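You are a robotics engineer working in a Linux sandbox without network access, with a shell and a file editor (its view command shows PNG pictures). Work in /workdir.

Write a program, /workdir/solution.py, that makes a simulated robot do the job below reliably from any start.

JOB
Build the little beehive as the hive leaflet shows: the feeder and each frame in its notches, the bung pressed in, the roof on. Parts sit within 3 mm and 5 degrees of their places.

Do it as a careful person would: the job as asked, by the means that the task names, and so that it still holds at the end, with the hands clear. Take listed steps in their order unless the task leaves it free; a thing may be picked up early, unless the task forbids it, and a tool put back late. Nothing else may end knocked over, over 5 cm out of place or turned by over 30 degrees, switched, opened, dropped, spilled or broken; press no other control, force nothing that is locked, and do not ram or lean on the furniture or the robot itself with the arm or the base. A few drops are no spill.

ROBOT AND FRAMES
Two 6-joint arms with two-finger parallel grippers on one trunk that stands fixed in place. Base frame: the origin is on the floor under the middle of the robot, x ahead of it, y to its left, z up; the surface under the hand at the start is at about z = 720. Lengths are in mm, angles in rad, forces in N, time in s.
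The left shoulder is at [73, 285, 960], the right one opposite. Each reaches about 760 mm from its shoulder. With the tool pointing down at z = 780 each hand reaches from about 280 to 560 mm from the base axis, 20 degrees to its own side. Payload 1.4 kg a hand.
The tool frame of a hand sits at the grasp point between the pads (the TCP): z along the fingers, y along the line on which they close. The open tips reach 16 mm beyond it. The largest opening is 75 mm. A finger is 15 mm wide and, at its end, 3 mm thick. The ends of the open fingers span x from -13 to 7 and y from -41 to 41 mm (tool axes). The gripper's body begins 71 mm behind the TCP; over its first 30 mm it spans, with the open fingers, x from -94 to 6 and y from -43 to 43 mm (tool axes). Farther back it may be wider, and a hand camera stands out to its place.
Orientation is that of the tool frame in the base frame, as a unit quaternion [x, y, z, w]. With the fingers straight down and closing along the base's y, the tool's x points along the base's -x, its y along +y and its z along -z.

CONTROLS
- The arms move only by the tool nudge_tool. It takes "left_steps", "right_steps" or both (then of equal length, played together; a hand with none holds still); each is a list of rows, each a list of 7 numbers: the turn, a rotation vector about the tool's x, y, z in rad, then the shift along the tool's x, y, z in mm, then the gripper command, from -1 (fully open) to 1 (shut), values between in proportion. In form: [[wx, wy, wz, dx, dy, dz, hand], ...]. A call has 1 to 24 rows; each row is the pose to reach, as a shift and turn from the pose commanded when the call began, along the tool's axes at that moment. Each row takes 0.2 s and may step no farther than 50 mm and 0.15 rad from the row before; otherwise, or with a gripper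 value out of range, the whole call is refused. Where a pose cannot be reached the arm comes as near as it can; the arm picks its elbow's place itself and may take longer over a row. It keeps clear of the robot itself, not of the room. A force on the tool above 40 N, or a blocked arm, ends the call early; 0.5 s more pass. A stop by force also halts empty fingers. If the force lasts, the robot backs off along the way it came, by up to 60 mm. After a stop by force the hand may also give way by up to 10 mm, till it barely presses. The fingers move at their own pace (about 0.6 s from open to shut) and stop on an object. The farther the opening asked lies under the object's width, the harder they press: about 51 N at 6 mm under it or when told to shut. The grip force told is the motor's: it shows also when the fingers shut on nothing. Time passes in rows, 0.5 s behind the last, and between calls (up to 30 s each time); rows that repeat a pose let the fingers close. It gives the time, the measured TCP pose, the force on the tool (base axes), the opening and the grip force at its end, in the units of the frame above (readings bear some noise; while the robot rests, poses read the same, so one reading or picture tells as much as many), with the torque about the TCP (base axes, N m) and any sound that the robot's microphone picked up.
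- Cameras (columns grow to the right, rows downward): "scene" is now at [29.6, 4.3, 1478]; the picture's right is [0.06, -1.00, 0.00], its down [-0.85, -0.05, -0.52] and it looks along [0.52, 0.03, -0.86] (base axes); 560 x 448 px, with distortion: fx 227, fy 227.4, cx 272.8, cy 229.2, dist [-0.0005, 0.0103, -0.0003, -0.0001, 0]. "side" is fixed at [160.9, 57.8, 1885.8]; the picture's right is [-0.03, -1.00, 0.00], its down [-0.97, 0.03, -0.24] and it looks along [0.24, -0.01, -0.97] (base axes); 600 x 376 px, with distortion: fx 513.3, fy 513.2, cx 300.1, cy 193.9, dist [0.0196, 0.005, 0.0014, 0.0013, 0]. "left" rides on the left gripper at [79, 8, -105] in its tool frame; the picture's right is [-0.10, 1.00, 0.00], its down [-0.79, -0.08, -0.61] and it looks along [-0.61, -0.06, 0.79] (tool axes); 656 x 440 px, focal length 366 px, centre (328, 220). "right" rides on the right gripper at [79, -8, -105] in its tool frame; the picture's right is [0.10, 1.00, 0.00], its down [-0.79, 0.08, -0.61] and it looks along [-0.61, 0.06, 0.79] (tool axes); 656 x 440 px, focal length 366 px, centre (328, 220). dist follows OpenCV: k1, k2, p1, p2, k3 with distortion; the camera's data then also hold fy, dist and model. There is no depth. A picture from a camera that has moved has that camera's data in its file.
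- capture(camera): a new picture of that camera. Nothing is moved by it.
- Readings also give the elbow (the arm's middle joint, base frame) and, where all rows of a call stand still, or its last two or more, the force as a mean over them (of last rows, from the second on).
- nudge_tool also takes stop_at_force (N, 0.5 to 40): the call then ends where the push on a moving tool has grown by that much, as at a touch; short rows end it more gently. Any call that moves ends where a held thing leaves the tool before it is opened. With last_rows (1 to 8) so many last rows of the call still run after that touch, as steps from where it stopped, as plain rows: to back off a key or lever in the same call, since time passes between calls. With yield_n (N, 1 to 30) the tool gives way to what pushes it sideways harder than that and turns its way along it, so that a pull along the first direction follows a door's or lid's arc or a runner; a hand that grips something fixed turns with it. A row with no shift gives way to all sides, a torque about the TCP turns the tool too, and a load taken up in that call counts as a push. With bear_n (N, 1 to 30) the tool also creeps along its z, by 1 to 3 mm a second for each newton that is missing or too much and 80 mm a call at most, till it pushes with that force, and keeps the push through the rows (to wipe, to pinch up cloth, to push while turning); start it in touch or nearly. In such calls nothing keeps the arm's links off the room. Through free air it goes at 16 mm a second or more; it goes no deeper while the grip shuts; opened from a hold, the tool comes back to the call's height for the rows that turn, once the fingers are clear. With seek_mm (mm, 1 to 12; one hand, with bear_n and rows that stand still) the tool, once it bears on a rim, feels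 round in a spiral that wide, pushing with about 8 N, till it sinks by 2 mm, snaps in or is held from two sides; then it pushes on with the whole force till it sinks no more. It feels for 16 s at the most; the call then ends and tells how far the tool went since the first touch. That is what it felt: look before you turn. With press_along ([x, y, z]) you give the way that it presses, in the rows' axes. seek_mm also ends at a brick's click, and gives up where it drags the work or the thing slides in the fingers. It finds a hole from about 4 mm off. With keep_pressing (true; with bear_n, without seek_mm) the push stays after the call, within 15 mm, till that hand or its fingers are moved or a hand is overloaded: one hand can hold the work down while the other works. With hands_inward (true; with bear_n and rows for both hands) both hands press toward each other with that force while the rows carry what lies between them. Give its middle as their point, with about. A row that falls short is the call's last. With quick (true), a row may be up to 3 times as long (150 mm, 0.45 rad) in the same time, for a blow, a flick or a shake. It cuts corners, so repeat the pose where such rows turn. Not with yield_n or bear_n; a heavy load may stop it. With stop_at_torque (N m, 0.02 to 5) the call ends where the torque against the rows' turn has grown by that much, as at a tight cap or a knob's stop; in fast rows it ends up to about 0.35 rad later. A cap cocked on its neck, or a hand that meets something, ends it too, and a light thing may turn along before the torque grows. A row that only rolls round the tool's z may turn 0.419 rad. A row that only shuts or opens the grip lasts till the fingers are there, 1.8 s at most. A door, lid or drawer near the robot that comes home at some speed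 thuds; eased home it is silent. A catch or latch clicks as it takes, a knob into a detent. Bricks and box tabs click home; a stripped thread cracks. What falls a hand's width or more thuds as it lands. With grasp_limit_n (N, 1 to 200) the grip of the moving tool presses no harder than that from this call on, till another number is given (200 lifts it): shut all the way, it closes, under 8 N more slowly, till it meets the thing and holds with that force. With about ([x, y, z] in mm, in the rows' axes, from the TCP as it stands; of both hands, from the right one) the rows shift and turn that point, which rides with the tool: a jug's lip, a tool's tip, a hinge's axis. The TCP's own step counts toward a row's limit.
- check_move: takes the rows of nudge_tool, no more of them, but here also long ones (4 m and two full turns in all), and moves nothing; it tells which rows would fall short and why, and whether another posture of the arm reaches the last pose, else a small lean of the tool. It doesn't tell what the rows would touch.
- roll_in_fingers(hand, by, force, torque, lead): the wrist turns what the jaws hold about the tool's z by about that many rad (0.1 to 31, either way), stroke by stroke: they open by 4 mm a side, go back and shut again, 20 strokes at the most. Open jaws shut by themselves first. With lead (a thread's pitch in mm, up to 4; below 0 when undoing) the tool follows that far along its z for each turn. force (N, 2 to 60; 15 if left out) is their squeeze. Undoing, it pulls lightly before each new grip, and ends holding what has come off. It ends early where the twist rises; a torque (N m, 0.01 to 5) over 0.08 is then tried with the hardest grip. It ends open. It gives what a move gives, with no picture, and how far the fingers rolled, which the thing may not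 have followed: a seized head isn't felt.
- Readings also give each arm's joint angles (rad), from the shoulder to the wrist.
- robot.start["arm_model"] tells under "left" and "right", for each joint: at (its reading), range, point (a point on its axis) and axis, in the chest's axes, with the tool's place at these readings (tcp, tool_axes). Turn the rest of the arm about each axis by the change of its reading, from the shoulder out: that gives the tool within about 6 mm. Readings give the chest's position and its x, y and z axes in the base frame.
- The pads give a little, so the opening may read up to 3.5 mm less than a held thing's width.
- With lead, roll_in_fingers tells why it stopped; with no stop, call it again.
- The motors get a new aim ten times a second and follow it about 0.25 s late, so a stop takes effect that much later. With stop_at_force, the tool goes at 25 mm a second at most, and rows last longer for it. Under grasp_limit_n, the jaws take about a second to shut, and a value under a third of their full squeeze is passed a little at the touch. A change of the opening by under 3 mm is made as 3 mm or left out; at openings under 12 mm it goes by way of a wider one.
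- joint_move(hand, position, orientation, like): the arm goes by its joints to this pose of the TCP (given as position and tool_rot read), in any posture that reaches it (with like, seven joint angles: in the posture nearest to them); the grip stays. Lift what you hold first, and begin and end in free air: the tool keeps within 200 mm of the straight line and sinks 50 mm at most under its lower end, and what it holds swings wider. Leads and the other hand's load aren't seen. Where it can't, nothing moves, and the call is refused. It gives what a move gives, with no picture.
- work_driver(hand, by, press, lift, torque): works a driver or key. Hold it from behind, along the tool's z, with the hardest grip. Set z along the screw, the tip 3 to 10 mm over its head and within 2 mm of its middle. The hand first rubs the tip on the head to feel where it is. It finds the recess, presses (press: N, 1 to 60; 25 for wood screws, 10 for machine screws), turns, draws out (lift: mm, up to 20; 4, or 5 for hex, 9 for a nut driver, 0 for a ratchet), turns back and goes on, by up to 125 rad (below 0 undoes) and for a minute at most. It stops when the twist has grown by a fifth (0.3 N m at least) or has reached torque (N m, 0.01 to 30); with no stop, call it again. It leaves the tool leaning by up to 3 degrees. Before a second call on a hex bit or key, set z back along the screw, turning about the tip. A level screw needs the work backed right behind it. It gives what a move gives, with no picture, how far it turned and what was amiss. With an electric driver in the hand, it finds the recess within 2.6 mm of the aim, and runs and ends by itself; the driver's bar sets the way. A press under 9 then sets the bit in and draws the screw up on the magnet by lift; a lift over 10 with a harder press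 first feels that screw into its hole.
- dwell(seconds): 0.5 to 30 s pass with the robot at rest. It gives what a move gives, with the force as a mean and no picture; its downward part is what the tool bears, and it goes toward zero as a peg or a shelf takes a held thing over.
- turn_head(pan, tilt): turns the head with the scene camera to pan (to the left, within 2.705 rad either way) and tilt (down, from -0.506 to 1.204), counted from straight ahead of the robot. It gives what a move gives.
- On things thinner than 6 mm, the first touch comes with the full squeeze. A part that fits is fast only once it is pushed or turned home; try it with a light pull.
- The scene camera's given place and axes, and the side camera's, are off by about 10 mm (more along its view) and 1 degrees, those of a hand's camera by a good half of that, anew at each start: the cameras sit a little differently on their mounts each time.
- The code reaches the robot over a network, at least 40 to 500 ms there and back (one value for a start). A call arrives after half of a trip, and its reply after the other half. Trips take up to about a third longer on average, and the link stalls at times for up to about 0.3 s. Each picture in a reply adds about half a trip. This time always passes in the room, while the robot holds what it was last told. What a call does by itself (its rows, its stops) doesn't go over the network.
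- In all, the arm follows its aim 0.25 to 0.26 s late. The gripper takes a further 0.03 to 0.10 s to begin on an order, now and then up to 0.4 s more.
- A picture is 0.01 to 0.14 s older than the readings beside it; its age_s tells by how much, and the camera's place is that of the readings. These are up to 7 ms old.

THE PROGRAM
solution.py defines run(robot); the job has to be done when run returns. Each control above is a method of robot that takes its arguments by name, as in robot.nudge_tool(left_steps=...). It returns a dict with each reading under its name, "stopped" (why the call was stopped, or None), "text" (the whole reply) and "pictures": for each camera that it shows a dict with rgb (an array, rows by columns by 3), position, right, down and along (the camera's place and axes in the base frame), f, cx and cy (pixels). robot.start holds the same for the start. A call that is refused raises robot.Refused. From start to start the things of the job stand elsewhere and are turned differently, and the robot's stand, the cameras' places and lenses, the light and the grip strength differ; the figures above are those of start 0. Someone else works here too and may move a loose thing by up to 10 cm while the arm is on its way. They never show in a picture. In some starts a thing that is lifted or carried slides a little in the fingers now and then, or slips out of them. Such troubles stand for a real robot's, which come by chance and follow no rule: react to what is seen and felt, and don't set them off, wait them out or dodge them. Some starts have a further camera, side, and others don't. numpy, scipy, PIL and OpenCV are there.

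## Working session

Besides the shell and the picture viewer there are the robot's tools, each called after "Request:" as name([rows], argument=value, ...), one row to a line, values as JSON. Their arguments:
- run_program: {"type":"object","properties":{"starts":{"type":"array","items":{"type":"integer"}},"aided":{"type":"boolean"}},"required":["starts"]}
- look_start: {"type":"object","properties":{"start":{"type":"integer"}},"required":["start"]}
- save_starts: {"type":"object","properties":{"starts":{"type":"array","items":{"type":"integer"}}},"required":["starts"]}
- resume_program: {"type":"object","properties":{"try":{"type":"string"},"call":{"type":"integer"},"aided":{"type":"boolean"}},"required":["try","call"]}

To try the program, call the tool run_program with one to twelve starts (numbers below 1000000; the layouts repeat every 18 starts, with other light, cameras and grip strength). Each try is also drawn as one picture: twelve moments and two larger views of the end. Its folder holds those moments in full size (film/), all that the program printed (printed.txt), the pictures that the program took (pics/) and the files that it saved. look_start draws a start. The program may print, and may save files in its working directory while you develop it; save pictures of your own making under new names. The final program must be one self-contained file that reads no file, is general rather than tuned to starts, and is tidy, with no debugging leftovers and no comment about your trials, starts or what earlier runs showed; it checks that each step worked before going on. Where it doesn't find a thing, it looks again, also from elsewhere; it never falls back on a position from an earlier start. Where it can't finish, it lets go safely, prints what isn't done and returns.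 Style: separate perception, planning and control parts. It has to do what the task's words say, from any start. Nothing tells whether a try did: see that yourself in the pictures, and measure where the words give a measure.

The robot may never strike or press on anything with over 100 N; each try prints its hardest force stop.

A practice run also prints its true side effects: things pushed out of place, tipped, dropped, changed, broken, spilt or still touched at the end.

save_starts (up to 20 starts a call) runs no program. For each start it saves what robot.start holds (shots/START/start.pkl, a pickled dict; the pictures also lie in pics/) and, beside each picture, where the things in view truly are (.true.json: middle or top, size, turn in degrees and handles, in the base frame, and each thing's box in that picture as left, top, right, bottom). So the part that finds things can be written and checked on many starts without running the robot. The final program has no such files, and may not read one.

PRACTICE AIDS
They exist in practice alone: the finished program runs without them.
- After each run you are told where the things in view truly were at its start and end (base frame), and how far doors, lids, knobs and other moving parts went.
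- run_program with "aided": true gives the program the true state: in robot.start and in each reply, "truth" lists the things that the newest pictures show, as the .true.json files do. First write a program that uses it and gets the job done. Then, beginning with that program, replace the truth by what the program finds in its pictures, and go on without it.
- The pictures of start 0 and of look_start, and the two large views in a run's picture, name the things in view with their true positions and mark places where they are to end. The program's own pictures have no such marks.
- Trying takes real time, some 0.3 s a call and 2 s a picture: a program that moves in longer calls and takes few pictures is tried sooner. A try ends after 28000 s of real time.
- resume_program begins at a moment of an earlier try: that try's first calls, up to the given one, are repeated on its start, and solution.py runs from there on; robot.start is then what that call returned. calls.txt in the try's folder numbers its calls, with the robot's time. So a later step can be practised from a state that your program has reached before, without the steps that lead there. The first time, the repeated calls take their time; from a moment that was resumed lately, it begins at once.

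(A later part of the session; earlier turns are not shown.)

```bash
cd /workdir; cat src/a_geometry.py src/b_arm.py src/c_parts.py
```

```text
import collections
import functools
import itertools

import cv2
import numpy as np
from scipy.sparse.csgraph import dijkstra
from scipy.spatial import ConvexHull
from scipy.spatial.transform import Rotation

# ======================================================================================
# Geometry: poses are 4 x 4 matrices in mm, bodies are unions of convex solids
# ======================================================================================

UP = np.array([0.0, 0.0, 1.0])


def pose(position=(0, 0, 0), rotation=None):
    T = np.eye(4)
    T[:3, 3] = position
    if rotation is not None:
        T[:3, :3] = rotation
    return T


def turn(axis, degrees):
    return pose(rotation=Rotation.from_euler(axis, degrees, degrees=True).as_matrix())


def shift(x=0.0, y=0.0, z=0.0):
    return pose((x, y, z))


def inverse(T):
    out = np.zeros_like(T)
    out[..., :3, :3] = np.swapaxes(T[..., :3, :3], -1, -2)
    out[..., :3, 3] = -np.einsum("...ji,...j->...i", T[..., :3, :3], T[..., :3, 3])
    out[..., 3, 3] = 1
    return out


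def apply(T, points):
    return points @ np.swapaxes(T[..., :3, :3], -1, -2) + (T[:3, 3] if T.ndim == 2 else T[..., None, :3, 3])


def from_twist(v):
    """Pose from a shift (mm) and a rotation vector (rad)."""
    return pose(v[:3], cv2.Rodrigues(np.array(v[3:6], float))[0])


def to_twist(T):
    return np.r_[T[:3, 3], Rotation.from_matrix(T[:3, :3]).as_rotvec()]


def skew(v):
    return np.array([[0, -v[2], v[1]], [v[2], 0, -v[0]], [-v[1], v[0], 0]])


def adjoint(T):
    """Maps a small twist in T's own axes to the axes that T is given in."""
    R = T[:3, :3]
    return np.block([[R, skew(T[:3, 3]) @ R], [np.zeros((3, 3)), R]])


def unit(v):
    return v / (np.linalg.norm(v, axis=-1, keepdims=True) + 1e-12)


def yaw_of(T):
    return np.degrees(np.arctan2(T[1, 0] - T[0, 1], T[0, 0] + T[1, 1]))


def tilt_of(T):
    return np.degrees(np.arccos(np.clip(T[2, 2], -1, 1)))


def gap(A, B):
    """Distance (mm) and angle (degrees) between two poses."""
    v = to_twist(inverse(A) @ B)
    return np.linalg.norm(v[:3]), np.degrees(np.linalg.norm(v[3:]))


def blend(A, B, share):
    return A @ from_twist(to_twist(inverse(A) @ B) * share)


class Solid:
    """A convex solid. Its material tells which flush joints show as edges."""

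    def __init__(self, corners, material="wood", smooth=False):
        hull = ConvexHull(np.array(corners, float))
        self.corners = hull.points[hull.vertices]
        self.material, self.smooth = material, smooth
        _, first = np.unique(hull.equations.round(4) + 0.0, axis=0, return_index=True)
        self.planes = hull.equations[first]
        self.edges = []
        for a, (face, others) in enumerate(zip(hull.simplices, hull.neighbors)):
            for k, b in enumerate(others):
                normals = hull.equations[[a, b], :3]
                if a < b and normals[0] @ normals[1] < 0.9999:
                    self.edges.append((*hull.points[np.delete(face, k)], *normals))

    def depth(self, points):
        """Below zero inside; outside it is a lower bound of the distance."""
        return (points @ self.planes[:, :3].T + self.planes[:, 3]).max(-1)


def block(x, y, z, material="wood"):
    return Solid(list(itertools.product(x, y, z)), material)


def loft(*levels, material="wood"):
    """Hull of rectangles, each given as (x range, y range, z)."""
    return Solid([(a, b, z) for x, y, z in levels for a in x for b in y], material)


def lathe(*levels, material="wood", centre=(0, 0), sides=24):
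    """Hull of circles, each given as (radius, z)."""
    angles = np.arange(sides) * 2 * np.pi / sides
    ring = np.c_[np.cos(angles), np.sin(angles)]
    return Solid([(*(centre + r * c), z) for r, z in levels for c in ring], material, smooth=True)


def moved(solids, T):
    return [Solid(apply(T, s.corners), s.material, s.smooth) for s in solids]


def span(a, b, side=1):
    return sorted((a * side, b * side))


class Body:
    """A union of convex solids, with points sampled along its visible edges."""

    def __init__(self, solids, spacing=4.0, lines=()):
        self.solids, self.spacing = solids, spacing
        self.corners = np.vstack([s.corners for s in solids])
        self.low, self.high = self.corners.min(0), self.corners.max(0)
        self.middle = (self.low + self.high) / 2
        self.radius = np.linalg.norm(self.high - self.middle)
        most = max(len(s.planes) for s in solids)
        self.planes = np.stack([np.resize(s.planes, (most, 4)) for s in solids], 1)
        bounds = np.array([(s.corners.min(0), s.corners.max(0)) for s in solids])
        self.box_middles, self.box_halves = bounds.mean(1), (bounds[:, 1] - bounds[:, 0]) / 2
        self.lines = lines
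        if spacing:
            self._sample_edges(spacing, lines)

    def _sample_edges(self, spacing, lines):
        rows = []
        edges = [(*e, s.smooth) for s in self.solids for e in s.edges] + [(*l, False) for l in lines]
        for number, (a, b, n1, n2, smooth) in enumerate(edges):
            a, b = np.array(a, float), np.array(b, float)
            length = np.linalg.norm(b - a)
            count = max(1, round(length / spacing))
            outline_only = smooth and np.dot(n1, n2) > 0.9
            if length > 1.5:
                for t in (np.arange(count) + 0.5) / count:
                    rows.append([*(a + t * (b - a)), *unit(b - a), *n1, *n2, outline_only, number,
                                 number >= len(edges) - len(lines)])
        rows = np.array(rows, float)
        rows = rows[np.sort(np.unique(rows[:, :3].round(1), axis=0, return_index=True)[1])]
        points, along, n1 = rows[:, :3], rows[:, 3:6], rows[:, 6:9]
        angles = (np.arange(24) + 0.5) * np.pi / 12
        ring = points[:, None] + 0.2 * (np.cos(angles)[:, None] * n1[:, None]
                                        + np.sin(angles)[:, None] * np.cross(along, n1)[:, None])
        inside = np.array([s.depth(ring) < 0 for s in self.solids])
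        filled = inside.any(0).sum(1)
        materials = sum(inside[[s.material == m for s in self.solids]].any((0, 2)).astype(int)
                        for m in {s.material for s in self.solids})
        keep = (filled < 24) & ((filled != 12) | (materials > 1) | (rows[:, 12] > 0)) | (rows[:, 14] > 0)
        rows = rows[keep]
        self.points, self.along = rows[:, :3], rows[:, 3:6]
        self.normals = rows[:, 6:12].reshape(-1, 2, 3)
        self.outline_only, self.edge = rows[:, 12] > 0, rows[:, 13].astype(int)

    def keep_edges(self, keep):
        for name in ("points", "along", "normals", "outline_only", "edge"):
            setattr(self, name, getattr(self, name)[keep])

    def distance(self, points, limit):
        """Distance of points from the solids' bounding boxes (below zero inside), no more than limit."""
        out = np.array(np.broadcast_to(limit, len(points)), float)
        near = np.flatnonzero((np.abs(points - self.middle) - (self.high - self.middle)).max(1) < out)
        over = np.abs(points[near, None] - self.box_middles) - self.box_halves
        outside = np.sqrt((np.maximum(over, 0) ** 2).sum(2)) + np.minimum(over.max(2), 0)
        out[near] = np.minimum(out[near], outside.min(1))
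        return out

    def hides(self, points, eye, grow=-0.05, start=0.4):
        """Which of the points the body hides from the eye (all in the body's axes)."""
        rays = eye - points
        length = np.linalg.norm(rays, axis=1)
        rays = rays / length[:, None]
        hidden = np.zeros(len(points), bool)
        with np.errstate(divide="ignore", invalid="ignore"):
            t = (np.array([self.low - grow, self.high + grow])[:, None] - points) / rays
        near = np.maximum(t.min(0).max(1), start) < np.minimum(t.max(0).min(1), length)
        height = self.planes[..., :3] @ points[near].T + self.planes[..., 3:] - grow
        rate = self.planes[..., :3] @ rays[near].T
        t = -height / np.where(np.abs(rate) < 1e-9, 1e-9, rate)
        enter = np.where(rate <= -1e-9, t, start).max(0)
        leave = np.where(rate > -1e-9, t, np.inf).min(0)
        hidden[near] = (np.maximum(enter, start) < np.minimum(leave, length[near])).any(0)
        return hidden

    def visible(self, eye):
        """Indices of the edge points seen from the eye, given in the body's axes."""
        facing = np.einsum("nkj,nj->nk", self.normals, eye - self.points) > 0
        index = np.flatnonzero(~self.outline_only | (facing[:, 0] != facing[:, 1]))
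        return index[~self.hides(self.points[index], eye)]
# ======================================================================================
# The robot: kinematics and shape
# ======================================================================================

SIDE = {"left": 1, "right": -1}
OTHER = {"left": "right", "right": "left"}
DOWN = pose(rotation=np.diag([-1.0, 1.0, -1.0]))
OPEN_WIDTH = 75.0
JOINT_LOW = np.array([-1.9, -1.536, 0.44, -1.536, -1.42, -2.059])
JOINT_HIGH = np.array([1.9, 2.059, 3.054, 1.536, 1.42, 2.059])
JOINT_AXES = (2, 1, 1, 1, 0, 2)
UPPER_ARM, FOREARM, WRIST = 264.0, np.array([-60.0, 0.0, 245.0]), 74.0
TCP_OFFSET = np.array([44.0, 0.0, 166.3])
CAMERA_MOUNT = {"left": from_twist(np.r_[79.1, 7.6, -105.0, np.radians([-28.43, -31.35, 91.74])]),
                "right": from_twist(np.r_[79.0, -8.0, -104.3, np.radians([-30.58, -27.72, 81.09])])}


def shoulder(hand):
    return shift(60, 300 * SIDE[hand], 960)


def hinge(axis, angle):
    T = np.zeros(np.shape(angle) + (4, 4))
    i, j = (axis + 1) % 3, (axis + 2) % 3
    T[..., axis, axis] = T[..., 3, 3] = 1
    T[..., i, i] = T[..., j, j] = np.cos(angle)
    T[..., j, i] = np.sin(angle)
    T[..., i, j] = -np.sin(angle)
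    return T


LINK_STEPS = (pose(), shift(x=20), shift(z=UPPER_ARM), pose(FOREARM) @ turn("y", 180), shift(z=-WRIST), pose())


def link_poses(base, q):
    """Poses of the six links and of the tool, for any number of postures."""
    poses = [base]
    for k, (step, axis) in enumerate(zip(LINK_STEPS, JOINT_AXES)):
        poses.append(poses[-1] @ step @ hinge(axis, q[..., k]))
    return np.stack(poses[1:] + [poses[-1] @ DOWN @ pose(TCP_OFFSET)], -3)


def joint_angles(base, tool):
    """Elbow-up postures for tool poses; a pose out of reach gets a straight elbow, which is out of range."""
    wrist = inverse(base) @ tool @ pose(-TCP_OFFSET) @ DOWN
    x, y, z = (wrist[..., k, 3] for k in range(3))
    heading = np.arctan2(y, x)
    M = hinge(2, -heading) @ wrist
    pitch = np.arctan2(M[..., 0, 2], M[..., 2, 2])
    out, up = np.hypot(x, y) - 20 + WRIST * np.sin(pitch), z + WRIST * np.cos(pitch)
    reach, forearm = np.hypot(out, up), np.linalg.norm(FOREARM)
    bend = np.arccos(np.clip((reach ** 2 - UPPER_ARM ** 2 - forearm ** 2) / (2 * UPPER_ARM * forearm), -1, 1))
    lean = np.arctan2(out, up) - np.arctan2(forearm * np.sin(bend), UPPER_ARM + forearm * np.cos(bend))
    elbow = bend + np.arctan2(-FOREARM[0], FOREARM[2])
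    return np.stack([heading, lean, elbow, pitch - lean - elbow + np.pi, np.arcsin(np.clip(-M[..., 1, 2], -1, 1)),
                     np.arctan2(M[..., 1, 0], M[..., 1, 1])], -1)


def joint_margin(q):
    return np.minimum(q - JOINT_LOW, JOINT_HIGH - q).min(-1)


def gravity_torques(poses, load=0.0, load_at=(0, 0, 0)):
    """Torques (N m) that the weight of the links and of a load (kg, in tool axes) puts on the joints."""
    links = np.array([1, 2, 3, 4, 6, 6])
    centres = np.array([(0, 0, 132), FOREARM / 2, (0, 0, -37), (0, 0, 0), (-35, 0, -100), load_at], float)
    weights = 9.81e-3 * np.array([1.3, 1.0, 0.45, 0.4, 0.6, load]) * (links >= np.arange(6)[:, None])
    levers = weights @ apply(poses[links], centres[:, None])[:, 0] - weights.sum(1)[:, None] * poses[:6, :3, 3]
    axes = poses[np.arange(6), :3, JOINT_AXES]
    return levers[:, 0] * axes[:, 1] - levers[:, 1] * axes[:, 0]


# A finger's sections from tip to root (z, back and front in x, thickness): as it looks, and the room it needs.
FINGER = np.array([(15.8, -5.4, 5.3, 2.74), (3.2, -16.9, 5.9, 4.47), (-13, -27.6, 6.7, 6.7), (-53.8, -54.7, 8.4, 21.9)])
FINGER_ROOM = np.array([(15.8, -5.4, 5.3, 2.7), (11, -9.8, 5.5, 3.4), (6, -14.3, 5.8, 4.1), (1, -19, 6, 5),
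                        (-5, -24.7, 6.3, 6.2), (-13, -32, 6.7, 8), (-21, -39.5, 7, 10.5), (-29, -47.5, 7.4, 13.2),
                        (-37, -57, 7.7, 16), (-45, -70, 8, 19), (-54, -85, 8.4, 22)])
# Rounded bars of the arm: link (6 is the tool), the two ends, radius.
ARM_BARS = ((1, (0, 0, 150), (0, 0, 264), 46), (2, (0, 0, 0), (-60, 0, 60), 46), (2, (-60, 0, 60), (-60, 0, 245), 42),
            (3, (0, 0, 0), (0, 0, -74), 42), (3, (0, 0, -74), (70, 0, -74), 36),
            (6, (-44, 0, -115), (-44, 0, -190), 33), (6, (-83, 0, -100), (-83, 0, -105), 17),
            (6, (-16, 0, -128), (75, 0, -128), 11), (6, (85, -8, -122), (85, 8, -122), 19))


def finger_solids(width, sections):
    return [loft(*[((back, front), span(width / 2, width / 2 + thick, side), z) for z, back, front, thick in pair])
            for side in (1, -1) for pair in zip(sections, sections[1:])]


@functools.lru_cache(maxsize=None)
def finger_outline(width):
    """The fingers as their own camera sees them."""
    body = Body(finger_solids(width, FINGER), 1.5)
    x, y, z = body.points.T
    joint = np.isclose(z[:, None], FINGER[1:, 0]).any(1)
    body.keep_edges((z > -50) & ~joint & ~((np.abs(y) < width / 2 + 0.01) & (x > 3) & (z < 15.7)))
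    body.outline_only[:] = True
    return body


@functools.lru_cache(maxsize=None)
def gripper_body(width):
    roots = [block((-98, 8), span(width / 2, width / 2 + 23, side), (-70, -54)) for side in (1, -1)]
    return Body(finger_solids(width, FINGER_ROOM) + roots + [block((-98, 8), (-43, 43), (-95, -62))], 0)


LINK_BODIES = [(link, Body([block(*np.c_[np.minimum(a, b) - 0.9 * r, np.maximum(a, b) + 0.9 * r])], 0))
               for link, a, b, r in ARM_BARS]


@functools.lru_cache(maxsize=None)
def arm_balls(width):
    """Balls that fill an arm: rows of link, centre and radius."""
    balls = [(link, *centre, r) for link, a, b, r in ARM_BARS
             for centre in np.linspace(a, b, 2 + int(np.linalg.norm(np.subtract(a, b)) / r))]
    balls += [(6, x, y, -80, 17) for x in np.linspace(-85, -5, 5) for y in (-30, 0, 30)]
    for side in (1, -1):
        balls += [(6, x, side * (width / 2 + 11), -64, 13) for x in np.linspace(-88, -2, 7)]
        for z, back, front, thick in FINGER_ROOM:
            balls += [(6, x, side * (width / 2 + y), z, 0) for y in np.linspace(0, thick, 2 + int(thick / 8))
                      for x in np.linspace(back, front, 2 + int((front - back) / 9)) if y in (0, thick) or x in (back, front)]
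    return np.array(balls)
# ======================================================================================
# The parts: shapes, ways to grip them, ways they can lie. Axes: x away from the robot,
# y along the hive to the left, z up, as the part sits in the finished hive.
# ======================================================================================

TABLE, BOARD = 720.0, 730.0
NOTCHES = 85.0 - 34 * np.arange(6)
DECK, LEDGE, BOX_HEIGHT, RACK_LEDGE = 30.0, 92.0, 105.0, 76.0
CROWN_THICKNESS, CROWN_HEIGHT, HOLE = 8.0, 26.0, (0.0, -82.0)
PLUG_LENGTH, ROOF_DEPTH = 7.0, 36.0
X, Y = np.array([1.0, 0.0, 0.0]), np.array([0.0, 1.0, 0.0])
BOTH = (1, -1)
HALF_TURN = (pose(), turn("z", 180))


class Grasp:
    """A tool pose in the part's axes, with the part's width there, the opening to come with, and how far
    before it the fingers may first meet the part. Fingers that come askew turn the part as they shut."""

    def __init__(self, T, width, opening, cost, depth=20.0, askew=0):
        self.T, self.width, self.opening, self.cost, self.depth = T, width, opening, cost, depth
        self.askew, self.coming = askew, turn("z", askew) @ T

    def turned(self, degrees):
        return Grasp(self.T, self.width, OPEN_WIDTH, self.cost, self.depth + 10, degrees) if degrees else self


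def pinches(tip, across, down, width, pitches, shifts=(0,), room=8.0, cost=0.0, shift_cost=0.02, depth=20.0):
    """Grasps that close along `across`, with the fingertips as far `down` as the point `tip`."""
    grasps = []
    for sign, pitch, offset in itertools.product(BOTH, pitches, shifts):
        upright = pose(tip, np.c_[np.cross(sign * across, down), sign * across, down])
        s, c = np.sin(np.radians(pitch)), np.cos(np.radians(pitch))
        lowest = max(z * c + x * s for z, back, front, _ in FINGER[:2] for x in (back, front))
        T = upright @ shift(offset + 8 * s, 0, -lowest) @ turn("y", -pitch)
        grasps.append(Grasp(T, width, min(OPEN_WIDTH, width + 2 * room),
                            cost + (pitch / 60) ** 2 + shift_cost * abs(offset), depth))
    return grasps


class Part:
    def __init__(self, solids, mass=0.0, grasps=(), rests=(pose(),), alike=(pose(),), spacing=4.0, lines=(),
                 wobble=3.0, lookalikes=()):
        self.body = Body(solids, spacing, lines)
        self.mass, self.grasps, self.alike, self.wobble = mass, list(grasps), alike, wobble
        self.lookalikes = lookalikes
        self.rests = [shift(z=-apply(T, self.body.corners)[:, 2].min()) @ T for T in rests]
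        skin, self.patches = [], []
        for solid, middle, half in zip(solids, self.body.box_middles, self.body.box_halves):
            grid = np.array(list(itertools.product(*[np.linspace(-1, 1, 2 + int(h / 10)) for h in half])))
            skin.append(middle + half * grid[np.abs(grid).max(1) == 1])
            for axis, side, a, b in itertools.product(range(3), BOTH, (-0.6, 0, 0.6), (-0.5, 0.5)):
                if solid.material in COLOURS and np.prod(half) / half[axis] > 100:
                    point = middle + half * np.roll([side, a, b], axis) + 0.2 * side * np.eye(3)[axis]
                    self.patches.append((point, solid.material))
        skin = np.vstack(skin)
        self.skin = skin[np.unique((skin / 7).round(), axis=0, return_index=True)[1]]


COLOURS = ("paint", "metal", "comb")


def tooth(x, y, z, material):
    """One of the bevelled teeth between two notches."""
    return loft((x, (y - 7.25, y + 7.25), z), (x, (y - 7.25, y + 7.25), z + 4.8), (x, (y - 4.4, y + 4.4), z + 9.1),
                material=material)


def make_floor():
    def rim(x, y, top_x, top_y):
        return loft((x, y, DECK), (x, y, 33.6), (top_x, top_y, 38))

    long = (-123.1, 123.1)
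    solids = [block((-77.6, 77.6), (-130.5, 130.5), (20.5, DECK)), rim((67.5, 77.5), long, (70.2, 77.5), long),
              block((-115.7, -77.7), (-59.6, 59.6), (18.8, 28.5), "landing")]
    for s in BOTH:
        solids += [rim((-77.5, 77.5), span(123.1, 133, s), (-77.5, 77.5), span(125.8, 133, s)),
                   rim((-77.5, -67.5), span(49.9, 123.1, s), (-77.5, -70.2), span(49.9, 123.1, s)),
                   block((-76.9, 76.9), span(83.6, 113.5, s), (0, 20.5))]
    return Part(solids, wobble=0.1, lookalikes=HALF_TURN[1:])


def make_box():
    inner, top = (-108.3, 108.3), BOX_HEIGHT
    solids = [block((52.6, 66.5), inner, (0, LEDGE), "paint"), block((-66.5, -52.6), inner, (12, LEDGE), "paint"),
              block((-66.8, -66.5), (-96, -66), (46.5, 76.5), "paper")]
    grasps = []
    for s in BOTH:
        post, plate = span(34.2, 43.2, s), span(27.2, 43.2, s)
        solids += [block((-66.5, 66.5), span(108.3, 122, s), (0, top), "paint"),
                   block(span(60.6, 66.5, s), inner, (LEDGE, top), "paint"),
                   block((-66.5, -52.6), span(25, 108.3, s), (0, 12), "paint"),
                   loft(((-72, -66.5), post, 0), ((-72, -66.5), post, 40), ((-72, -66.5), span(35.7, 41.7, s), 44.6),
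                        material="tin"),
                   loft(((-74.5, -72), plate, 0), ((-74.5, -72), plate, 39), ((-74.5, -73.5), plate, 44.7),
                        material="tin")]
        solids += [tooth(span(52.6, 60.6, s), 34 * k, LEDGE, "tin") for k in range(-3, 4)]
        grasps += pinches((59.55 * s, 0, 60), X, -UP, 13.9, range(-24, 49, 12), (0, -15, 15), room=14,
                          shift_cost=0.04, depth=45)
        grasps += pinches((0, 115.15 * s, 60), Y, -UP, 13.7, range(0, 49, 12), room=14, cost=2.0, depth=45)
    return Part(solids, 0.35, grasps, lookalikes=HALF_TURN[1:])


def top_bar_grasps(body_width):
    """The grasps that frames and feeder share: by the bar, by the body, and by the ends of the bar."""
    grasps = pinches((0, 0, -9), Y, -UP, 18, range(-10, 71, 10), (0, 20, -20), room=4.5)
    grasps += pinches((0, 0, -48), Y, UP, body_width, (0, 30), cost=0.5)
    for s in BOTH:
        grasps += pinches((26 * s, 0, -42), Y, -s * X, body_width, (-30, 0, 30), cost=0.5)
    return grasps


def frame_solids():
    return [block((-59.3, 59.3), (-9, 9), (0, 10.3), "bar"), block((-41.4, 41.4), (-7.9, 7.9), (-70.3, -63.2)),
            block((-41.4, 41.4), (-6, 6), (-63.2, 0), "comb"),
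            *[block(span(41.4, 47.4, s), (-7.9, 7.9), (-70.3, 0)) for s in BOTH]]


def make_frame():
    grasps = top_bar_grasps(15.8)
    for s, end in itertools.product(BOTH, BOTH):
        grasps += pinches((56.5 * end, -5 * s, 5.15), UP, -s * Y, 10.3, (0,), room=6, cost=1.5)
    return Part(frame_solids(), 0.04, grasps, (pose(), turn("x", 90)), HALF_TURN, 3.0)


def make_feeder():
    solids = [block((-59.3, 59.3), (-9.1, 9.1), (0, 10.3)), block((-46.6, 46.6), (-11.6, 11.6), (-70.3, -15.5), "paint"),
              *[block(span(42, 45, s), (-7.7, 7.7), (-15.5, 0), "paint") for s in BOTH]]
    grasps = top_bar_grasps(23.2)
    for s in BOTH:
        grasps += pinches((0, -7 * s, 5.15), UP, -s * Y, 10.3, (-15, 0, 15, 30), (0, 15, -15), room=5, cost=0.7)
    label = [((40 * s, -9.1, 10.3), (40 * s, 9.1, 10.3), UP, UP) for s in BOTH]
    part = Part(solids, 0.05, grasps, (pose(), turn("x", 90)), HALF_TURN, 3.0, label)
    part.patches += [(np.array([x, 0, 10.5]), "paint") for x in np.linspace(-32, 32, 8)]
    return part


def rack_solids():
    solids = [block((-68, 227), (-197.5, 106.5), (-10, 0), "board"), block((-66, 9), (-156.7, -150.9), (0, 21)),
              block((-66, 9), (-167.9, -162.1), (0, 21))]
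    for s in BOTH:
        x = span(52.2, 62.5, s)
        solids += [block(x, (-106.5, 106.5), (65.7, RACK_LEDGE), "rail")]
        solids += [tooth(x, y, RACK_LEDGE, "wood") for y in (-101.5, -68, -34, 0, 34, 68, 101.5)]
        solids += [block(span(53.4, 62, s), span(98.6, 107, t), (0, 65.7)) for t in BOTH]
    return solids


def make_full_rack():
    solids = rack_solids()[1:]
    for y in NOTCHES[:5]:
        solids += moved(frame_solids(), shift(0, y, RACK_LEDGE))
    return Part(solids, wobble=0.2, lookalikes=[shift(0, 34) @ turn("z", 180)])


def make_slide():
    plate = (0, 4.1)
    solids = [loft((plate, (-30.8, 30.8), 0), (plate, (-33, 33), 2.2), (plate, (-33, 33), 75.7), material="metal"),
              block((-19, 0), (-8.6, 8.6), (57.3, 75.3))]
    slots = [((0, y + 2.1 * s, 5), (0, y + 2.1 * s, 12), -X, -X) for y in 7.6 * (np.arange(6) - 2.5) for s in BOTH]
    grasps = pinches((-2.5, 0, 66), Y, X, 18, range(-60, 61, 15), room=9)
    grasps += pinches((-2.5, 0, 66), UP, X, 18, (-30, 0, 30), room=9, cost=0.5)
    for z, deep, cost in ((12, 1.5, 3.0), (20, 4, 1.0), (28, 6, 0.3), (38, 6, 0.0), (50, 6, 0.2), (62, 6, 0.5), (70, 6, 1.0)):
        grasps += pinches((-deep, 0, z), Y, -X, 66, range(-45, 61, 15), cost=cost)
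    rests = (turn("y", -71), turn("y", -90), turn("y", 90))
    turned = [shift(2, 0, 38) @ T @ shift(-2, 0, -38) for T in (turn("x", 180), turn("y", 180), turn("z", 180))]
    return Part(solids, 0.06, grasps, rests, spacing=2.0, lines=slots, wobble=9.0, lookalikes=turned)


def make_crown():
    t = CROWN_THICKNESS
    solids = [block((-66.2, 66.2), (-122, 122), (0, t), "ply"),
              *[block((-65.7, 65.7), (y - 6.7, y + 6.7), (t, 25.3)) for y in (-115, 0, 115)]]
    angles = np.linspace(0, 2 * np.pi, 25)
    ring = np.c_[HOLE[0] + 13 * np.cos(angles), HOLE[1] + 13 * np.sin(angles), np.full(25, t)]
    grasps = pinches((0, 0, t + 2.5), Y, -UP, 13.4, range(-30, 71, 10), (0, 15, -15, 30, -30, 45, -45), room=12,
                     shift_cost=0.04)
    return Part(solids, 0.15, grasps, lines=[(a, b, UP, UP) for a, b in zip(ring, ring[1:])], lookalikes=HALF_TURN[1:])


def make_bung():
    solids = [lathe((16.2, PLUG_LENGTH), (16.2, 22), (14.7, 23.5)), lathe((10.3, 0), (11.8, 1.5), (11.8, PLUG_LENGTH))]
    turns = [turn("z", a) for a in range(0, 360, 15)]
    grasps = [grasp for T in turns[:12] for grasp in pinches((0, 0, 10.5), T[:3, 1], -UP, 31.5, (0, 20, 35, 45, 55), room=7)]
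    return Part(solids, 0.005, grasps, alike=turns, spacing=2.0)


def make_roof():
    solids = [block((-76.7, 76.7), (-132.5, 132.5), (36.8, 46), "metal"), block((-75.2, 75.2), (-131, 131), (0, 36.8)),
              block((-7.6, 7.6), (-38.5, 38.5), (46, 66.5))]
    grasps = pinches((0, 0, 48), X, -UP, 15.6, range(-35, 86, 10), (0, 12, -12, 24, -24, 34, -34), room=12,
                     shift_cost=0.08)
    return Part(solids, 0.3, grasps, alike=HALF_TURN)


PARTS = {"floor": make_floor(), "box": make_box(), "slide": make_slide(), "feeder": make_feeder(),
         "frame": make_frame(), "crown": make_crown(), "bung": make_bung(), "roof": make_roof(),
         "rack": Part(rack_solids()), "stock": make_full_rack()}
FRAMES = [f"frame {k}" for k in range(1, 6)]


def part_of(name):
    return PARTS[name.split()[0]]


class Seat:
    """A part's place on its base, and its way there as offsets from that place: first where it waits, then where
    it is lined up to within the play, then the steps by which it feels its way in. A tight fit goes only so far
    without a press; `watched` is the height that the other hand's camera looks at."""

    def __init__(self, base, place, way, play, watched=0.0, tight=0.0):
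        self.base, self.place, self.play, self.watched, self.tight = base, place, play, watched, tight
        self.hover, self.entry, *self.steps = way


def heights(*values):
    return [shift(z=value) for value in values]


ALONG_THE_WALL = [shift(0.7, 0, z) @ turn("y", -1.5) for z in (50, 37)]

# The steps of the leaflet, in their order.
SEATS = {"box": Seat("floor", shift(z=DECK), heights(30, 13, -1), 1.3),
         "slide": Seat("box", shift(x=-71.2), [shift(-16, 0, 60), shift(-5, 0, 52), *ALONG_THE_WALL, *heights(18, -2)], 1.5, 50),
         "feeder": Seat("box", shift(0, NOTCHES[5], LEDGE), heights(98, 17, 5, -2), 1.0),
         **{name: Seat("box", shift(0, y, LEDGE), heights(98, 17, 5, -2), 1.0) for name, y in zip(FRAMES, NOTCHES)},
         "crown": Seat("box", shift(z=BOX_HEIGHT), heights(22, 4, -1.5), 1.0),
         "bung": Seat("crown", shift(*HOLE, CROWN_THICKNESS - PLUG_LENGTH), heights(34, 11, 1.5), 1.0, tight=3.5),
         "roof": Seat("box", shift(z=BOX_HEIGHT + CROWN_HEIGHT - ROOF_DEPTH), heights(58, 41, 28, 14, 3, -2), 1.3)}
```

```bash
cd /workdir; cat src/d_match.py src/e_world.py
```

```text
# ======================================================================================
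# Perception I: fitting a body's edges to one picture
# ======================================================================================

BINS = 12
HOP = 1.5  # pixels by which a search for a better fit spreads
BLUR = 0.85  # width (pixels) that the edges of every picture are brought to


def evenly_sharp(rgb):
    """The picture, sharpened or softened to the usual blur. Its own blur shows in how much its edges mind more."""
    image = rgb.astype(np.float32)
    grey = np.log(image.mean(2) + 25)
    fine, coarse = (np.hypot(*np.gradient(g)) for g in (grey, cv2.GaussianBlur(grey, (0, 0), 1.5)))
    edges = (coarse > np.percentile(coarse, 98)) & (coarse > 0.9 * cv2.dilate(coarse, np.ones((3, 3))))
    ratio = np.median(fine[edges] / coarse[edges]) if edges.any() else 2.0
    excess = min(1.5 ** 2 / max(ratio ** 2 - 1, 0.1) - BLUR ** 2, 1.0)
    if excess < 0:
        return cv2.GaussianBlur(image, (0, 0), np.sqrt(-excess) + 0.05)
    return np.maximum(image + excess / 1.1 ** 2 * (image - cv2.GaussianBlur(image, (0, 0), 1.1)), 0)


class Picture:
    """A camera picture, its lens, and maps of the nearest edge of each direction."""

    def __init__(self, data):
        self.rgb = data["rgb"]
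        self.size = np.array(self.rgb.shape[1::-1])
        self.f = float(data["f"])
        self.centre = np.array([data["cx"], data["cy"]]) - 0.5
        self.lens = np.zeros(4)
        axes = np.array([data["right"], data["down"], data["along"]]).T
        self.told_pose = pose(data["position"], Rotation.from_matrix(axes).as_matrix())
        self.log = np.log(evenly_sharp(self.rgb) + 25)
        self._maps = None

    def project(self, points):
        """Pixels of points; the lens's errors are its scale, its centre and its radial bend."""
        ray = points[..., :2] / np.maximum(points[..., 2:], 1.0)
        spread = np.minimum(ray[..., :1] ** 2 + ray[..., 1:] ** 2, 2.0)
        return ray * (self.f * (1 + self.lens[0] + self.lens[3] * spread)) + (self.centre + self.lens[1:3])

    def inside(self, pixels, border=3):
        return ((pixels > border) & (pixels < self.size - 1 - border)).all(-1)

    def index(self, pixels):
        column = np.clip(pixels[..., 0] + 0.5, 0, self.size[0] - 1).astype(np.int32)
        return np.clip(pixels[..., 1] + 0.5, 0, self.size[1] - 1).astype(np.int32), column

    @property
    def maps(self):
        """Per direction and pixel: the way (x, y) to the nearest edge, and its strength."""
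        if self._maps is None:
            y, x = np.mgrid[-5:6, -5:6]
            normals = [(np.cos(a), np.sin(a)) for a in np.arange(BINS) * np.pi / BINS]
            slopes = []
            for nx, ny in normals:
                across, along = x * nx + y * ny, y * nx - x * ny
                kernel = across * np.exp(-across ** 2 / 1.1 - along ** 2 / 9.0)
                slope = cv2.filter2D(self.log, -1, (kernel / (kernel * across).sum()).astype(np.float32))
                slopes.append(np.sqrt(np.einsum("ijk,ijk->ij", slope, slope)))
            strongest = np.max(slopes, axis=0)
            self.faint = float(np.clip(2.0 * np.percentile(strongest[::4, ::4], 25), 0.02, 0.06))
            grid = np.dstack(np.meshgrid(*map(np.arange, self.size))).astype(np.float32)
            self._maps = np.zeros((BINS, *strongest.shape, 3), np.float16)
            for out, slope, (nx, ny) in zip(self._maps, slopes, normals):
                before, after = (cv2.warpAffine(slope, np.float32([[1, 0, s * nx], [0, 1, s * ny]]), tuple(self.size),
                                                borderMode=cv2.BORDER_REPLICATE) for s in (1, -1))
                edge = (slope > before) & (slope >= after) & (slope > 0.88 * strongest) & (slope > 0.8 * self.faint)
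                edge[0, 0] = True
                _, label = cv2.distanceTransformWithLabels((~edge).astype(np.uint8), cv2.DIST_L2, 5,
                                                           labelType=cv2.DIST_LABEL_PIXEL)
                a, b, c = before[edge], slope[edge], after[edge]
                offset = np.clip(0.5 * (a - c) / np.minimum(a - 2 * b + c, -1e-9), -0.5, 0.5)
                table = np.c_[grid[edge] + offset[:, None] * [nx, ny], b * b / (b * b + self.faint ** 2)]
                nearest = table.astype(np.float32)[label - 1]
                nearest[..., :2] -= grid
                out[:] = nearest
        return self._maps

    def nearest_edge(self, pixels, bins):
        rows, columns = self.index(pixels)
        found = self.maps[bins, rows, columns].astype(float)
        return found[..., :2] + np.stack([columns, rows], -1) - pixels, found[..., 2]

    def edge_offsets(self, pixels, normals, sigma):
        """Sub-pixel way along each normal to the edges near by, with a weight and a match score."""
        reach = np.ceil(3 * sigma + 1)
        steps = np.arange(-reach - 0.5, reach + 0.51, 0.5)
        line = pixels[:, None] + steps[:, None] * normals[:, None]
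        tangents = normals[:, None, ::-1] * [-1, 1]
        profile = sum(cv2.remap(self.log, (line + k * tangents).astype(np.float32), None, cv2.INTER_LINEAR,
                                borderMode=cv2.BORDER_REPLICATE) for k in range(-2, 3)) / 5
        slope = np.linalg.norm(profile[:, 2:] - profile[:, :-2], axis=2)
        a, b, c = slope[:, :-2], slope[:, 1:-1], slope[:, 2:]
        way = steps[2:-2] + np.clip(0.25 * (a - c) / np.minimum(a - 2 * b + c, -1e-9), -0.5, 0.5)
        weight = ((b > a) & (b >= c)) * b * b / (b * b + self.faint ** 2) * np.exp(-way ** 2 / (2 * sigma ** 2))
        total = weight.sum(1)
        return (weight * way).sum(1) / (total + 1e-9), total / (total + 0.25), weight.max(1)


def direction_bins(normals):
    return np.round(np.arctan2(normals[..., 1], normals[..., 0]) * BINS / np.pi).astype(int) % BINS


def unscreened(points, keep, screens):
    """Strikes from `keep` those points (given in the camera) that the screens hide."""
    for screen, S, grow in screens:
        back = inverse(S)
        if keep.any():
            keep[keep] = ~screen.hides(apply(back, points[keep]), back[:3, 3], grow, start=2.5)
    return keep


class Outline:
    """The edge points of a body that a picture should show, about evenly spread over it."""

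    def __init__(self, picture, body, T, screens=(), spacing=4.0):
        index = body.visible(inverse(T)[:3, 3])
        points = apply(T, body.points[index])
        pixels = picture.project(points)
        step = picture.project(points + body.along[index] @ T[:3, :3].T) - pixels
        length = np.linalg.norm(step, axis=1)
        keep = (points[:, 2] > 20) & picture.inside(pixels)
        keep &= (index * 0.618034) % 1 < length * body.spacing / spacing
        keep = unscreened(points, keep, screens)
        self.index = index[keep]
        self.points = body.points[self.index]
        self.pixels, self.lengths = pixels[keep], length[keep] * body.spacing
        self.normals = unit(step[keep])[:, ::-1] * [-1, 1]
        self.picture = picture

    def __len__(self):
        return len(self.index)

    def jacobian(self, T):
        """Pixels, and their motion along the normals per twist of the body and per error of the lens."""
        p, n, f = apply(T, self.points), self.normals, self.picture.f
        ray = p[:, :2] / p[:, 2:]
        outward = (n * ray).sum(1)
        a = np.c_[n, -outward] * (f / p[:, 2:]) @ T[:3, :3]
        return self.picture.project(p), np.c_[a, np.cross(self.points, a),
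                                              f * outward, n, f * outward * (ray ** 2).sum(1)]


class Match:
    """A fitted pose in the camera, what the picture alone tells of it, how well it fits, and (as a covariance)
    how far off other poses lie that fit about as well."""

    def __init__(self, T, information=None, pull=None, score=0.0, count=0, merit=-np.inf):
        self.T, self.information, self.pull = T, information, pull
        self.score, self.count, self.merit = score, count, merit
        self.rivalry = np.zeros((6, 6))


def scatter_fit(picture, outline, T, covariance):
    """Twists of T that fit best, found by running many starts to their nearest edges at once."""
    J = outline.jacobian(T)[1][:, :6]
    root = np.linalg.cholesky(covariance)
    spreads = np.linalg.svd(J @ root, compute_uv=False) / np.sqrt(len(J))
    starts = int(np.clip(40 * np.prod(np.maximum(spreads / 3, 1)), 60, 800))
    twists = np.random.default_rng(0).normal(size=(starts, 6)) @ root.T * 1.2
    twists[0] = 0
    prior, bins = np.linalg.inv(covariance), direction_bins(outline.normals)
    pairs = (J[:, :, None] * J[:, None]).reshape(-1, 36)
    widest = np.clip(0.6 * np.linalg.norm(spreads), 1.5, 8)
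    for step, sigma in enumerate(np.r_[widest, np.geomspace(widest, 1.3, 9), 1.1]):
        poses = np.tile(np.eye(4), (len(twists), 1, 1))
        poses[:, :3, :3], poses[:, :3, 3] = Rotation.from_rotvec(twists[:, 3:]).as_matrix(), twists[:, :3]
        pixels = picture.project(apply(T @ poses, outline.points))
        way, strength = picture.nearest_edge(pixels, bins)
        error = (way * outline.normals).sum(-1)
        weight = strength * np.exp(-(error ** 2 + 0.2 * (way ** 2).sum(-1)) / (2.4 * sigma ** 2))
        weight *= picture.inside(pixels, 0)
        merit = 0.3 * weight.sum(1) - 0.5 * np.einsum("ki,ij,kj->k", twists, prior, twists)
        noise = 8 * sigma
        H = (weight @ pairs).reshape(-1, 6, 6) / noise + prior
        twists = twists + 1.3 * np.linalg.solve(H, ((weight * error) @ J / noise - twists @ prior)[..., None])[..., 0]
        if step in (3, 5, 7):
            twists = twists[np.argsort(-merit)[:max(8, len(twists) // 2)]]
    best = []
    for twist in twists[np.argsort(-merit)]:
        if len(best) < 3 and all(np.sqrt(np.mean((J @ (twist - other)) ** 2)) > 1.0 for other in best):
            best.append(twist)
    return best


def polish_fit(picture, body, T, expected, covariance, screens):
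    """Sub-pixel fit from T on, held near the expected pose by its covariance."""
    prior = np.linalg.inv(covariance)
    for step, sigma in enumerate((2.0, 1.5, 1.2, 1.0, 1.0, 0.8, 0.8)):
        if step in (0, 3):
            outline = Outline(picture, body, T, screens)
            if len(outline) < 8:
                return Match(T)
        pixels, J = outline.jacobian(T)
        error, weight, score = picture.edge_offsets(pixels, outline.normals, sigma)
        hits = np.bincount(body.edge[outline.index], weight)[body.edge[outline.index]]
        weight = weight / (0.5 + 0.12 * hits)
        information, pull = J.T @ (J * weight[:, None]), J.T @ (weight * error)
        off = to_twist(inverse(expected) @ T)
        match = Match(T, information, pull, score.mean(), len(outline),
                      0.3 * (score - 0.3).sum() - 0.5 * off @ prior @ off)
        T = T @ from_twist(1.2 * np.linalg.solve(information[:6, :6] + prior, pull[:6] - prior @ off))
    return match


def fit_body(picture, body, T, covariance, screens=()):
    """Best fit of the body near the pose T (in the camera), whose twist has this covariance.

    Close parallel edges make for false fits next to the true one, so the search hops on from the best so far."""
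    fits, best, scatter = [], Match(T), covariance
    for _ in range(3):
        outline = Outline(picture, body, best.T, screens)
        if len(outline) > 300:
            outline = Outline(picture, body, best.T, screens, spacing=4.0 * len(outline) / 260)
        if len(outline) < 8:
            break
        J = outline.jacobian(best.T)[1][:, :6]
        if fits:
            scatter = np.linalg.inv(np.linalg.inv(covariance) / 2 + J.T @ J / len(J) / HOP ** 2)
        fits += [polish_fit(picture, body, best.T @ from_twist(twist), T, covariance, screens)
                 for twist in scatter_fit(picture, outline, best.T, scatter)
                 if not fits or np.sqrt(np.mean((J @ twist) ** 2)) > 0.7]
        before, best = best, max(fits, key=lambda match: match.merit)
        if not best.count or best.merit < before.merit + 0.5 or best.score > 0.87:
            break
    if best.count:
        odds = np.exp([(match.merit - best.merit) / (1.5 + 0.006 * best.count) for match in fits])
        twists = np.array([to_twist(inverse(best.T) @ match.T) for match in fits])
        best.rivalry = twists.T @ (twists * odds[:, None]) / odds.sum()
    return best
# ======================================================================================
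# Perception II: one Kalman filter over the arms' errors and the places of all parts
# ======================================================================================

SLOP = np.radians(0.12)
FLEX = np.array([0, 0.001, 0.001, 0.008, 0.018, 0.008])
STRAIN = np.diag(np.radians([0.2, 0.2, 0.2, 0.7, 1.0, 0.7]) ** 2)


def spread(mm, degrees):
    """Covariance of a twist; each of the two may be one number or three."""
    return np.diag(np.r_[np.broadcast_to(mm, 3), np.radians(np.broadcast_to(degrees, 3))] ** 2.0)


def doubt_about(centre, mm, degrees):
    """Covariance of a part that may have shifted, and turned about a point or pose given in its own axes."""
    A = adjoint(centre if centre.ndim == 2 else pose(centre))
    return A @ spread(mm, degrees) @ A.T


ARM_ERRORS = {"offset": np.diag(np.radians([1.5, 1.5, 2, 2, 2, 2]) ** 2),
              "flex": np.diag([0, 0.002, 0.002, 0.009, 0.009, 0.012]) ** 2,
              "slop": np.eye(6) * SLOP ** 2,
              "strain": np.zeros((6, 6)),
              "base": spread(7, 0.7),
              "mount": spread(4.5, 0.7),
              "lens": np.diag([0.003, 2.5, 2.5, 0.008]) ** 2}


def chain(a, b):
    """Product of two poses, each with the Jacobian of its twist."""
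    return a[0] @ b[0], adjoint(inverse(b[0])) @ a[1] + b[1]


def seen_from(a, b):
    return chain((inverse(a[0]), -adjoint(a[0]) @ a[1]), b)


class World:
    """What is believed of the arms and parts. A part's pose is kept in the axes of the hand or part that holds it."""

    def __init__(self):
        self.value, self.rows, self.P = {}, {}, np.zeros((0, 0))
        self.holder, self.reading, self.told, self.width = {}, {}, {}, {}
        self.load = {hand: () for hand in SIDE}
        self.surveyed = False
        for hand in SIDE:
            for key, covariance in ARM_ERRORS.items():
                usual = {"base": shoulder(hand), "mount": CAMERA_MOUNT[hand], "flex": FLEX}
                self._set((hand, key), usual.get(key, np.zeros(len(covariance))), covariance)

    def _set(self, key, value, covariance, J=None):
        """Gives a key a new value: a function of the state so far (J), plus fresh uncertainty."""
        size = len(covariance)
        J = np.zeros((size, len(self.P))) if J is None else J
        if key not in self.rows:
            self.rows[key] = slice(len(self.P), len(self.P) + size)
            self.P, J = np.pad(self.P, (0, size)), np.pad(J, ((0, 0), (0, size)))
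        rows, cross = self.rows[key], J @ self.P
        self.P[rows], self.P[:, rows] = cross, cross.T
        self.P[rows, rows] = cross @ J.T + covariance
        self.value[key] = value

    def _own(self, key):
        return self.value[key], np.eye(len(self.P))[self.rows[key]]

    # ---- the arms

    def read(self, hand, tool):
        """Takes in the tool pose that the motors tell."""
        q = joint_angles(shoulder(hand), tool)
        kept = np.exp(-np.sum((q - self.reading.get(hand, q)) ** 2) / 0.6 ** 2)
        slop, J = self._own((hand, "slop"))
        self._set((hand, "slop"), kept * slop, (1 - kept ** 2) * ARM_ERRORS["slop"], kept * J)
        self.reading[hand] = q

    def strain(self, hand, touching):
        """While a hand presses on something, its joints bend further by an unknown amount."""
        self._set((hand, "strain"), np.zeros(6), STRAIN * touching)

    def held(self, hand):
        return next((name for name, holder in self.holder.items() if holder == hand), None)

    def bear(self, hand, weight):
        """Notes how much weight (kg) bears on a hand at the middle of its part."""
        name = self.held(hand)
        self.load[hand] = (weight, apply(self.value[name], part_of(name).body.middle)) if name else ()

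    def _torques(self, hand, q):
        return gravity_torques(link_poses(shoulder(hand), q), *self.load[hand])

    def bias(self, hand, q):
        """How far the true joint angles lie from those read."""
        return (self.value[hand, "offset"] + self.value[hand, "slop"] + self.value[hand, "strain"]
                + self.value[hand, "flex"] * self._torques(hand, q))

    def links(self, hand):
        return link_poses(self.value[hand, "base"], self.posture(hand))

    def tool(self, hand):
        base, J = self._own((hand, "base"))
        links = self.links(hand)
        back = inverse(links[-1])
        J = adjoint(back @ base) @ J
        turns = np.array([adjoint(back @ link)[:, 3 + axis] for link, axis in zip(links, JOINT_AXES)]).T
        for key in ("offset", "slop", "strain"):
            J[:, self.rows[hand, key]] = turns
        J[:, self.rows[hand, "flex"]] = turns * self._torques(hand, self.reading[hand])
        return links[-1], J

    def camera(self, hand):
        return chain(self.tool(hand), self._own((hand, "mount")))

    def reading_for(self, hand, posture):
        """The joint angles that the motors will tell when the arm truly has this posture."""
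        return posture - self.bias(hand, posture - self.value[hand, "offset"])

    # ---- the parts

    def frame(self, name):
        """Pose and Jacobian of a part, or of a hand's tool."""
        if name in SIDE:
            return self.tool(name)
        holder = self.holder[name]
        return chain(self.frame(holder), self._own(name)) if holder else self._own(name)

    def pose(self, name):
        if name in SIDE:
            return self.links(name)[-1]
        return self.pose(self.holder[name]) @ self.value[name] if self.holder[name] else self.value[name]

    def posture(self, hand):
        return self.reading[hand] + self.bias(hand, self.reading[hand])

    def put(self, name, T, covariance, on=None, holder=None):
        """Believes a part to have the pose T, in the room or relative to another frame."""
        place = (T, np.zeros((6, len(self.P))))
        place = chain(self.frame(on), place) if on else place
        place = seen_from(self.frame(holder), place) if holder else place
        self._set(name, place[0], covariance, place[1])
        self.holder[name] = holder

    def hand_to(self, name, holder, covariance):
        self.put(name, pose(), covariance, on=name, holder=holder)

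    def root(self, name):
        """The part at the bottom of the pile that this one belongs to."""
        holder = self.holder[name]
        return name if holder is None or holder in SIDE else self.root(holder)

    def pile(self, name):
        """A part and all that it carries."""
        return [name] + [above for other, holder in self.holder.items() if holder == name for above in self.pile(other)]

    def doubt(self, key, covariance):
        self.P[self.rows[key], self.rows[key]] += covariance

    def forget(self, name):
        self.holder.pop(name, None)

    def relative(self, a, b):
        """Pose of b in a, and its covariance."""
        T, J = seen_from(self.frame(a), self.frame(b))
        return T, J @ self.P @ J.T

    def in_camera(self, hand, name, doubts=()):
        """Pose of a part in a camera, and its covariance with some further doubts (keys with covariances)."""
        T, J = seen_from(self.camera(hand), self.frame(name))
        more = sum(J[:, self.rows[key]] @ covariance @ J[:, self.rows[key]].T for key, covariance in doubts)
        return T, J @ self.P @ J.T + more + spread(0.2, 0.05)

    # ---- measurements

    def _update(self, measure, information, pull):
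        """Iterated update; measure() gives the measurement's offset from the belief, and its Jacobian."""
        prior, step = dict(self.value), np.zeros(len(self.P))
        for _ in range(3):
            offset, H = measure()
            gain = self.P @ H.T @ np.linalg.inv(np.eye(len(H)) + information @ H @ self.P @ H.T)
            step = gain @ (pull + information @ (offset + H @ step))
            for key, value in prior.items():
                change = step[self.rows[key]]
                self.value[key] = value @ from_twist(change) if value.ndim == 2 else value + change
        self.P = self.P - gain @ information @ H @ self.P
        self.P = (self.P + self.P.T) / 2

    def take_match(self, hand, name, match, lens):
        """Learns from a fit in a picture; the worse it fits, the less it is trusted."""
        def measure():
            T, J = seen_from(self.camera(hand), self.frame(name))
            now, lens_J = self._own((hand, "lens"))
            return np.r_[to_twist(inverse(T) @ match.T), lens - now], np.vstack([J, lens_J])

        noise = np.pad(spread(0.15, 0.05) + match.rivalry, (0, 4))
        soften = np.linalg.inv(np.eye(10) * np.exp(12 * max(0.85 - match.score, 0)) + match.information @ noise)
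        self._update(measure, soften @ match.information, soften @ match.pull)

    def take_fact(self, a, b, T, covariance):
        """Learns that b has the pose T in a."""
        def measure():
            now, J = seen_from(self.frame(a), self.frame(b))
            return to_twist(inverse(now) @ T), J

        self._update(measure, np.linalg.inv(covariance), np.zeros(6))
```

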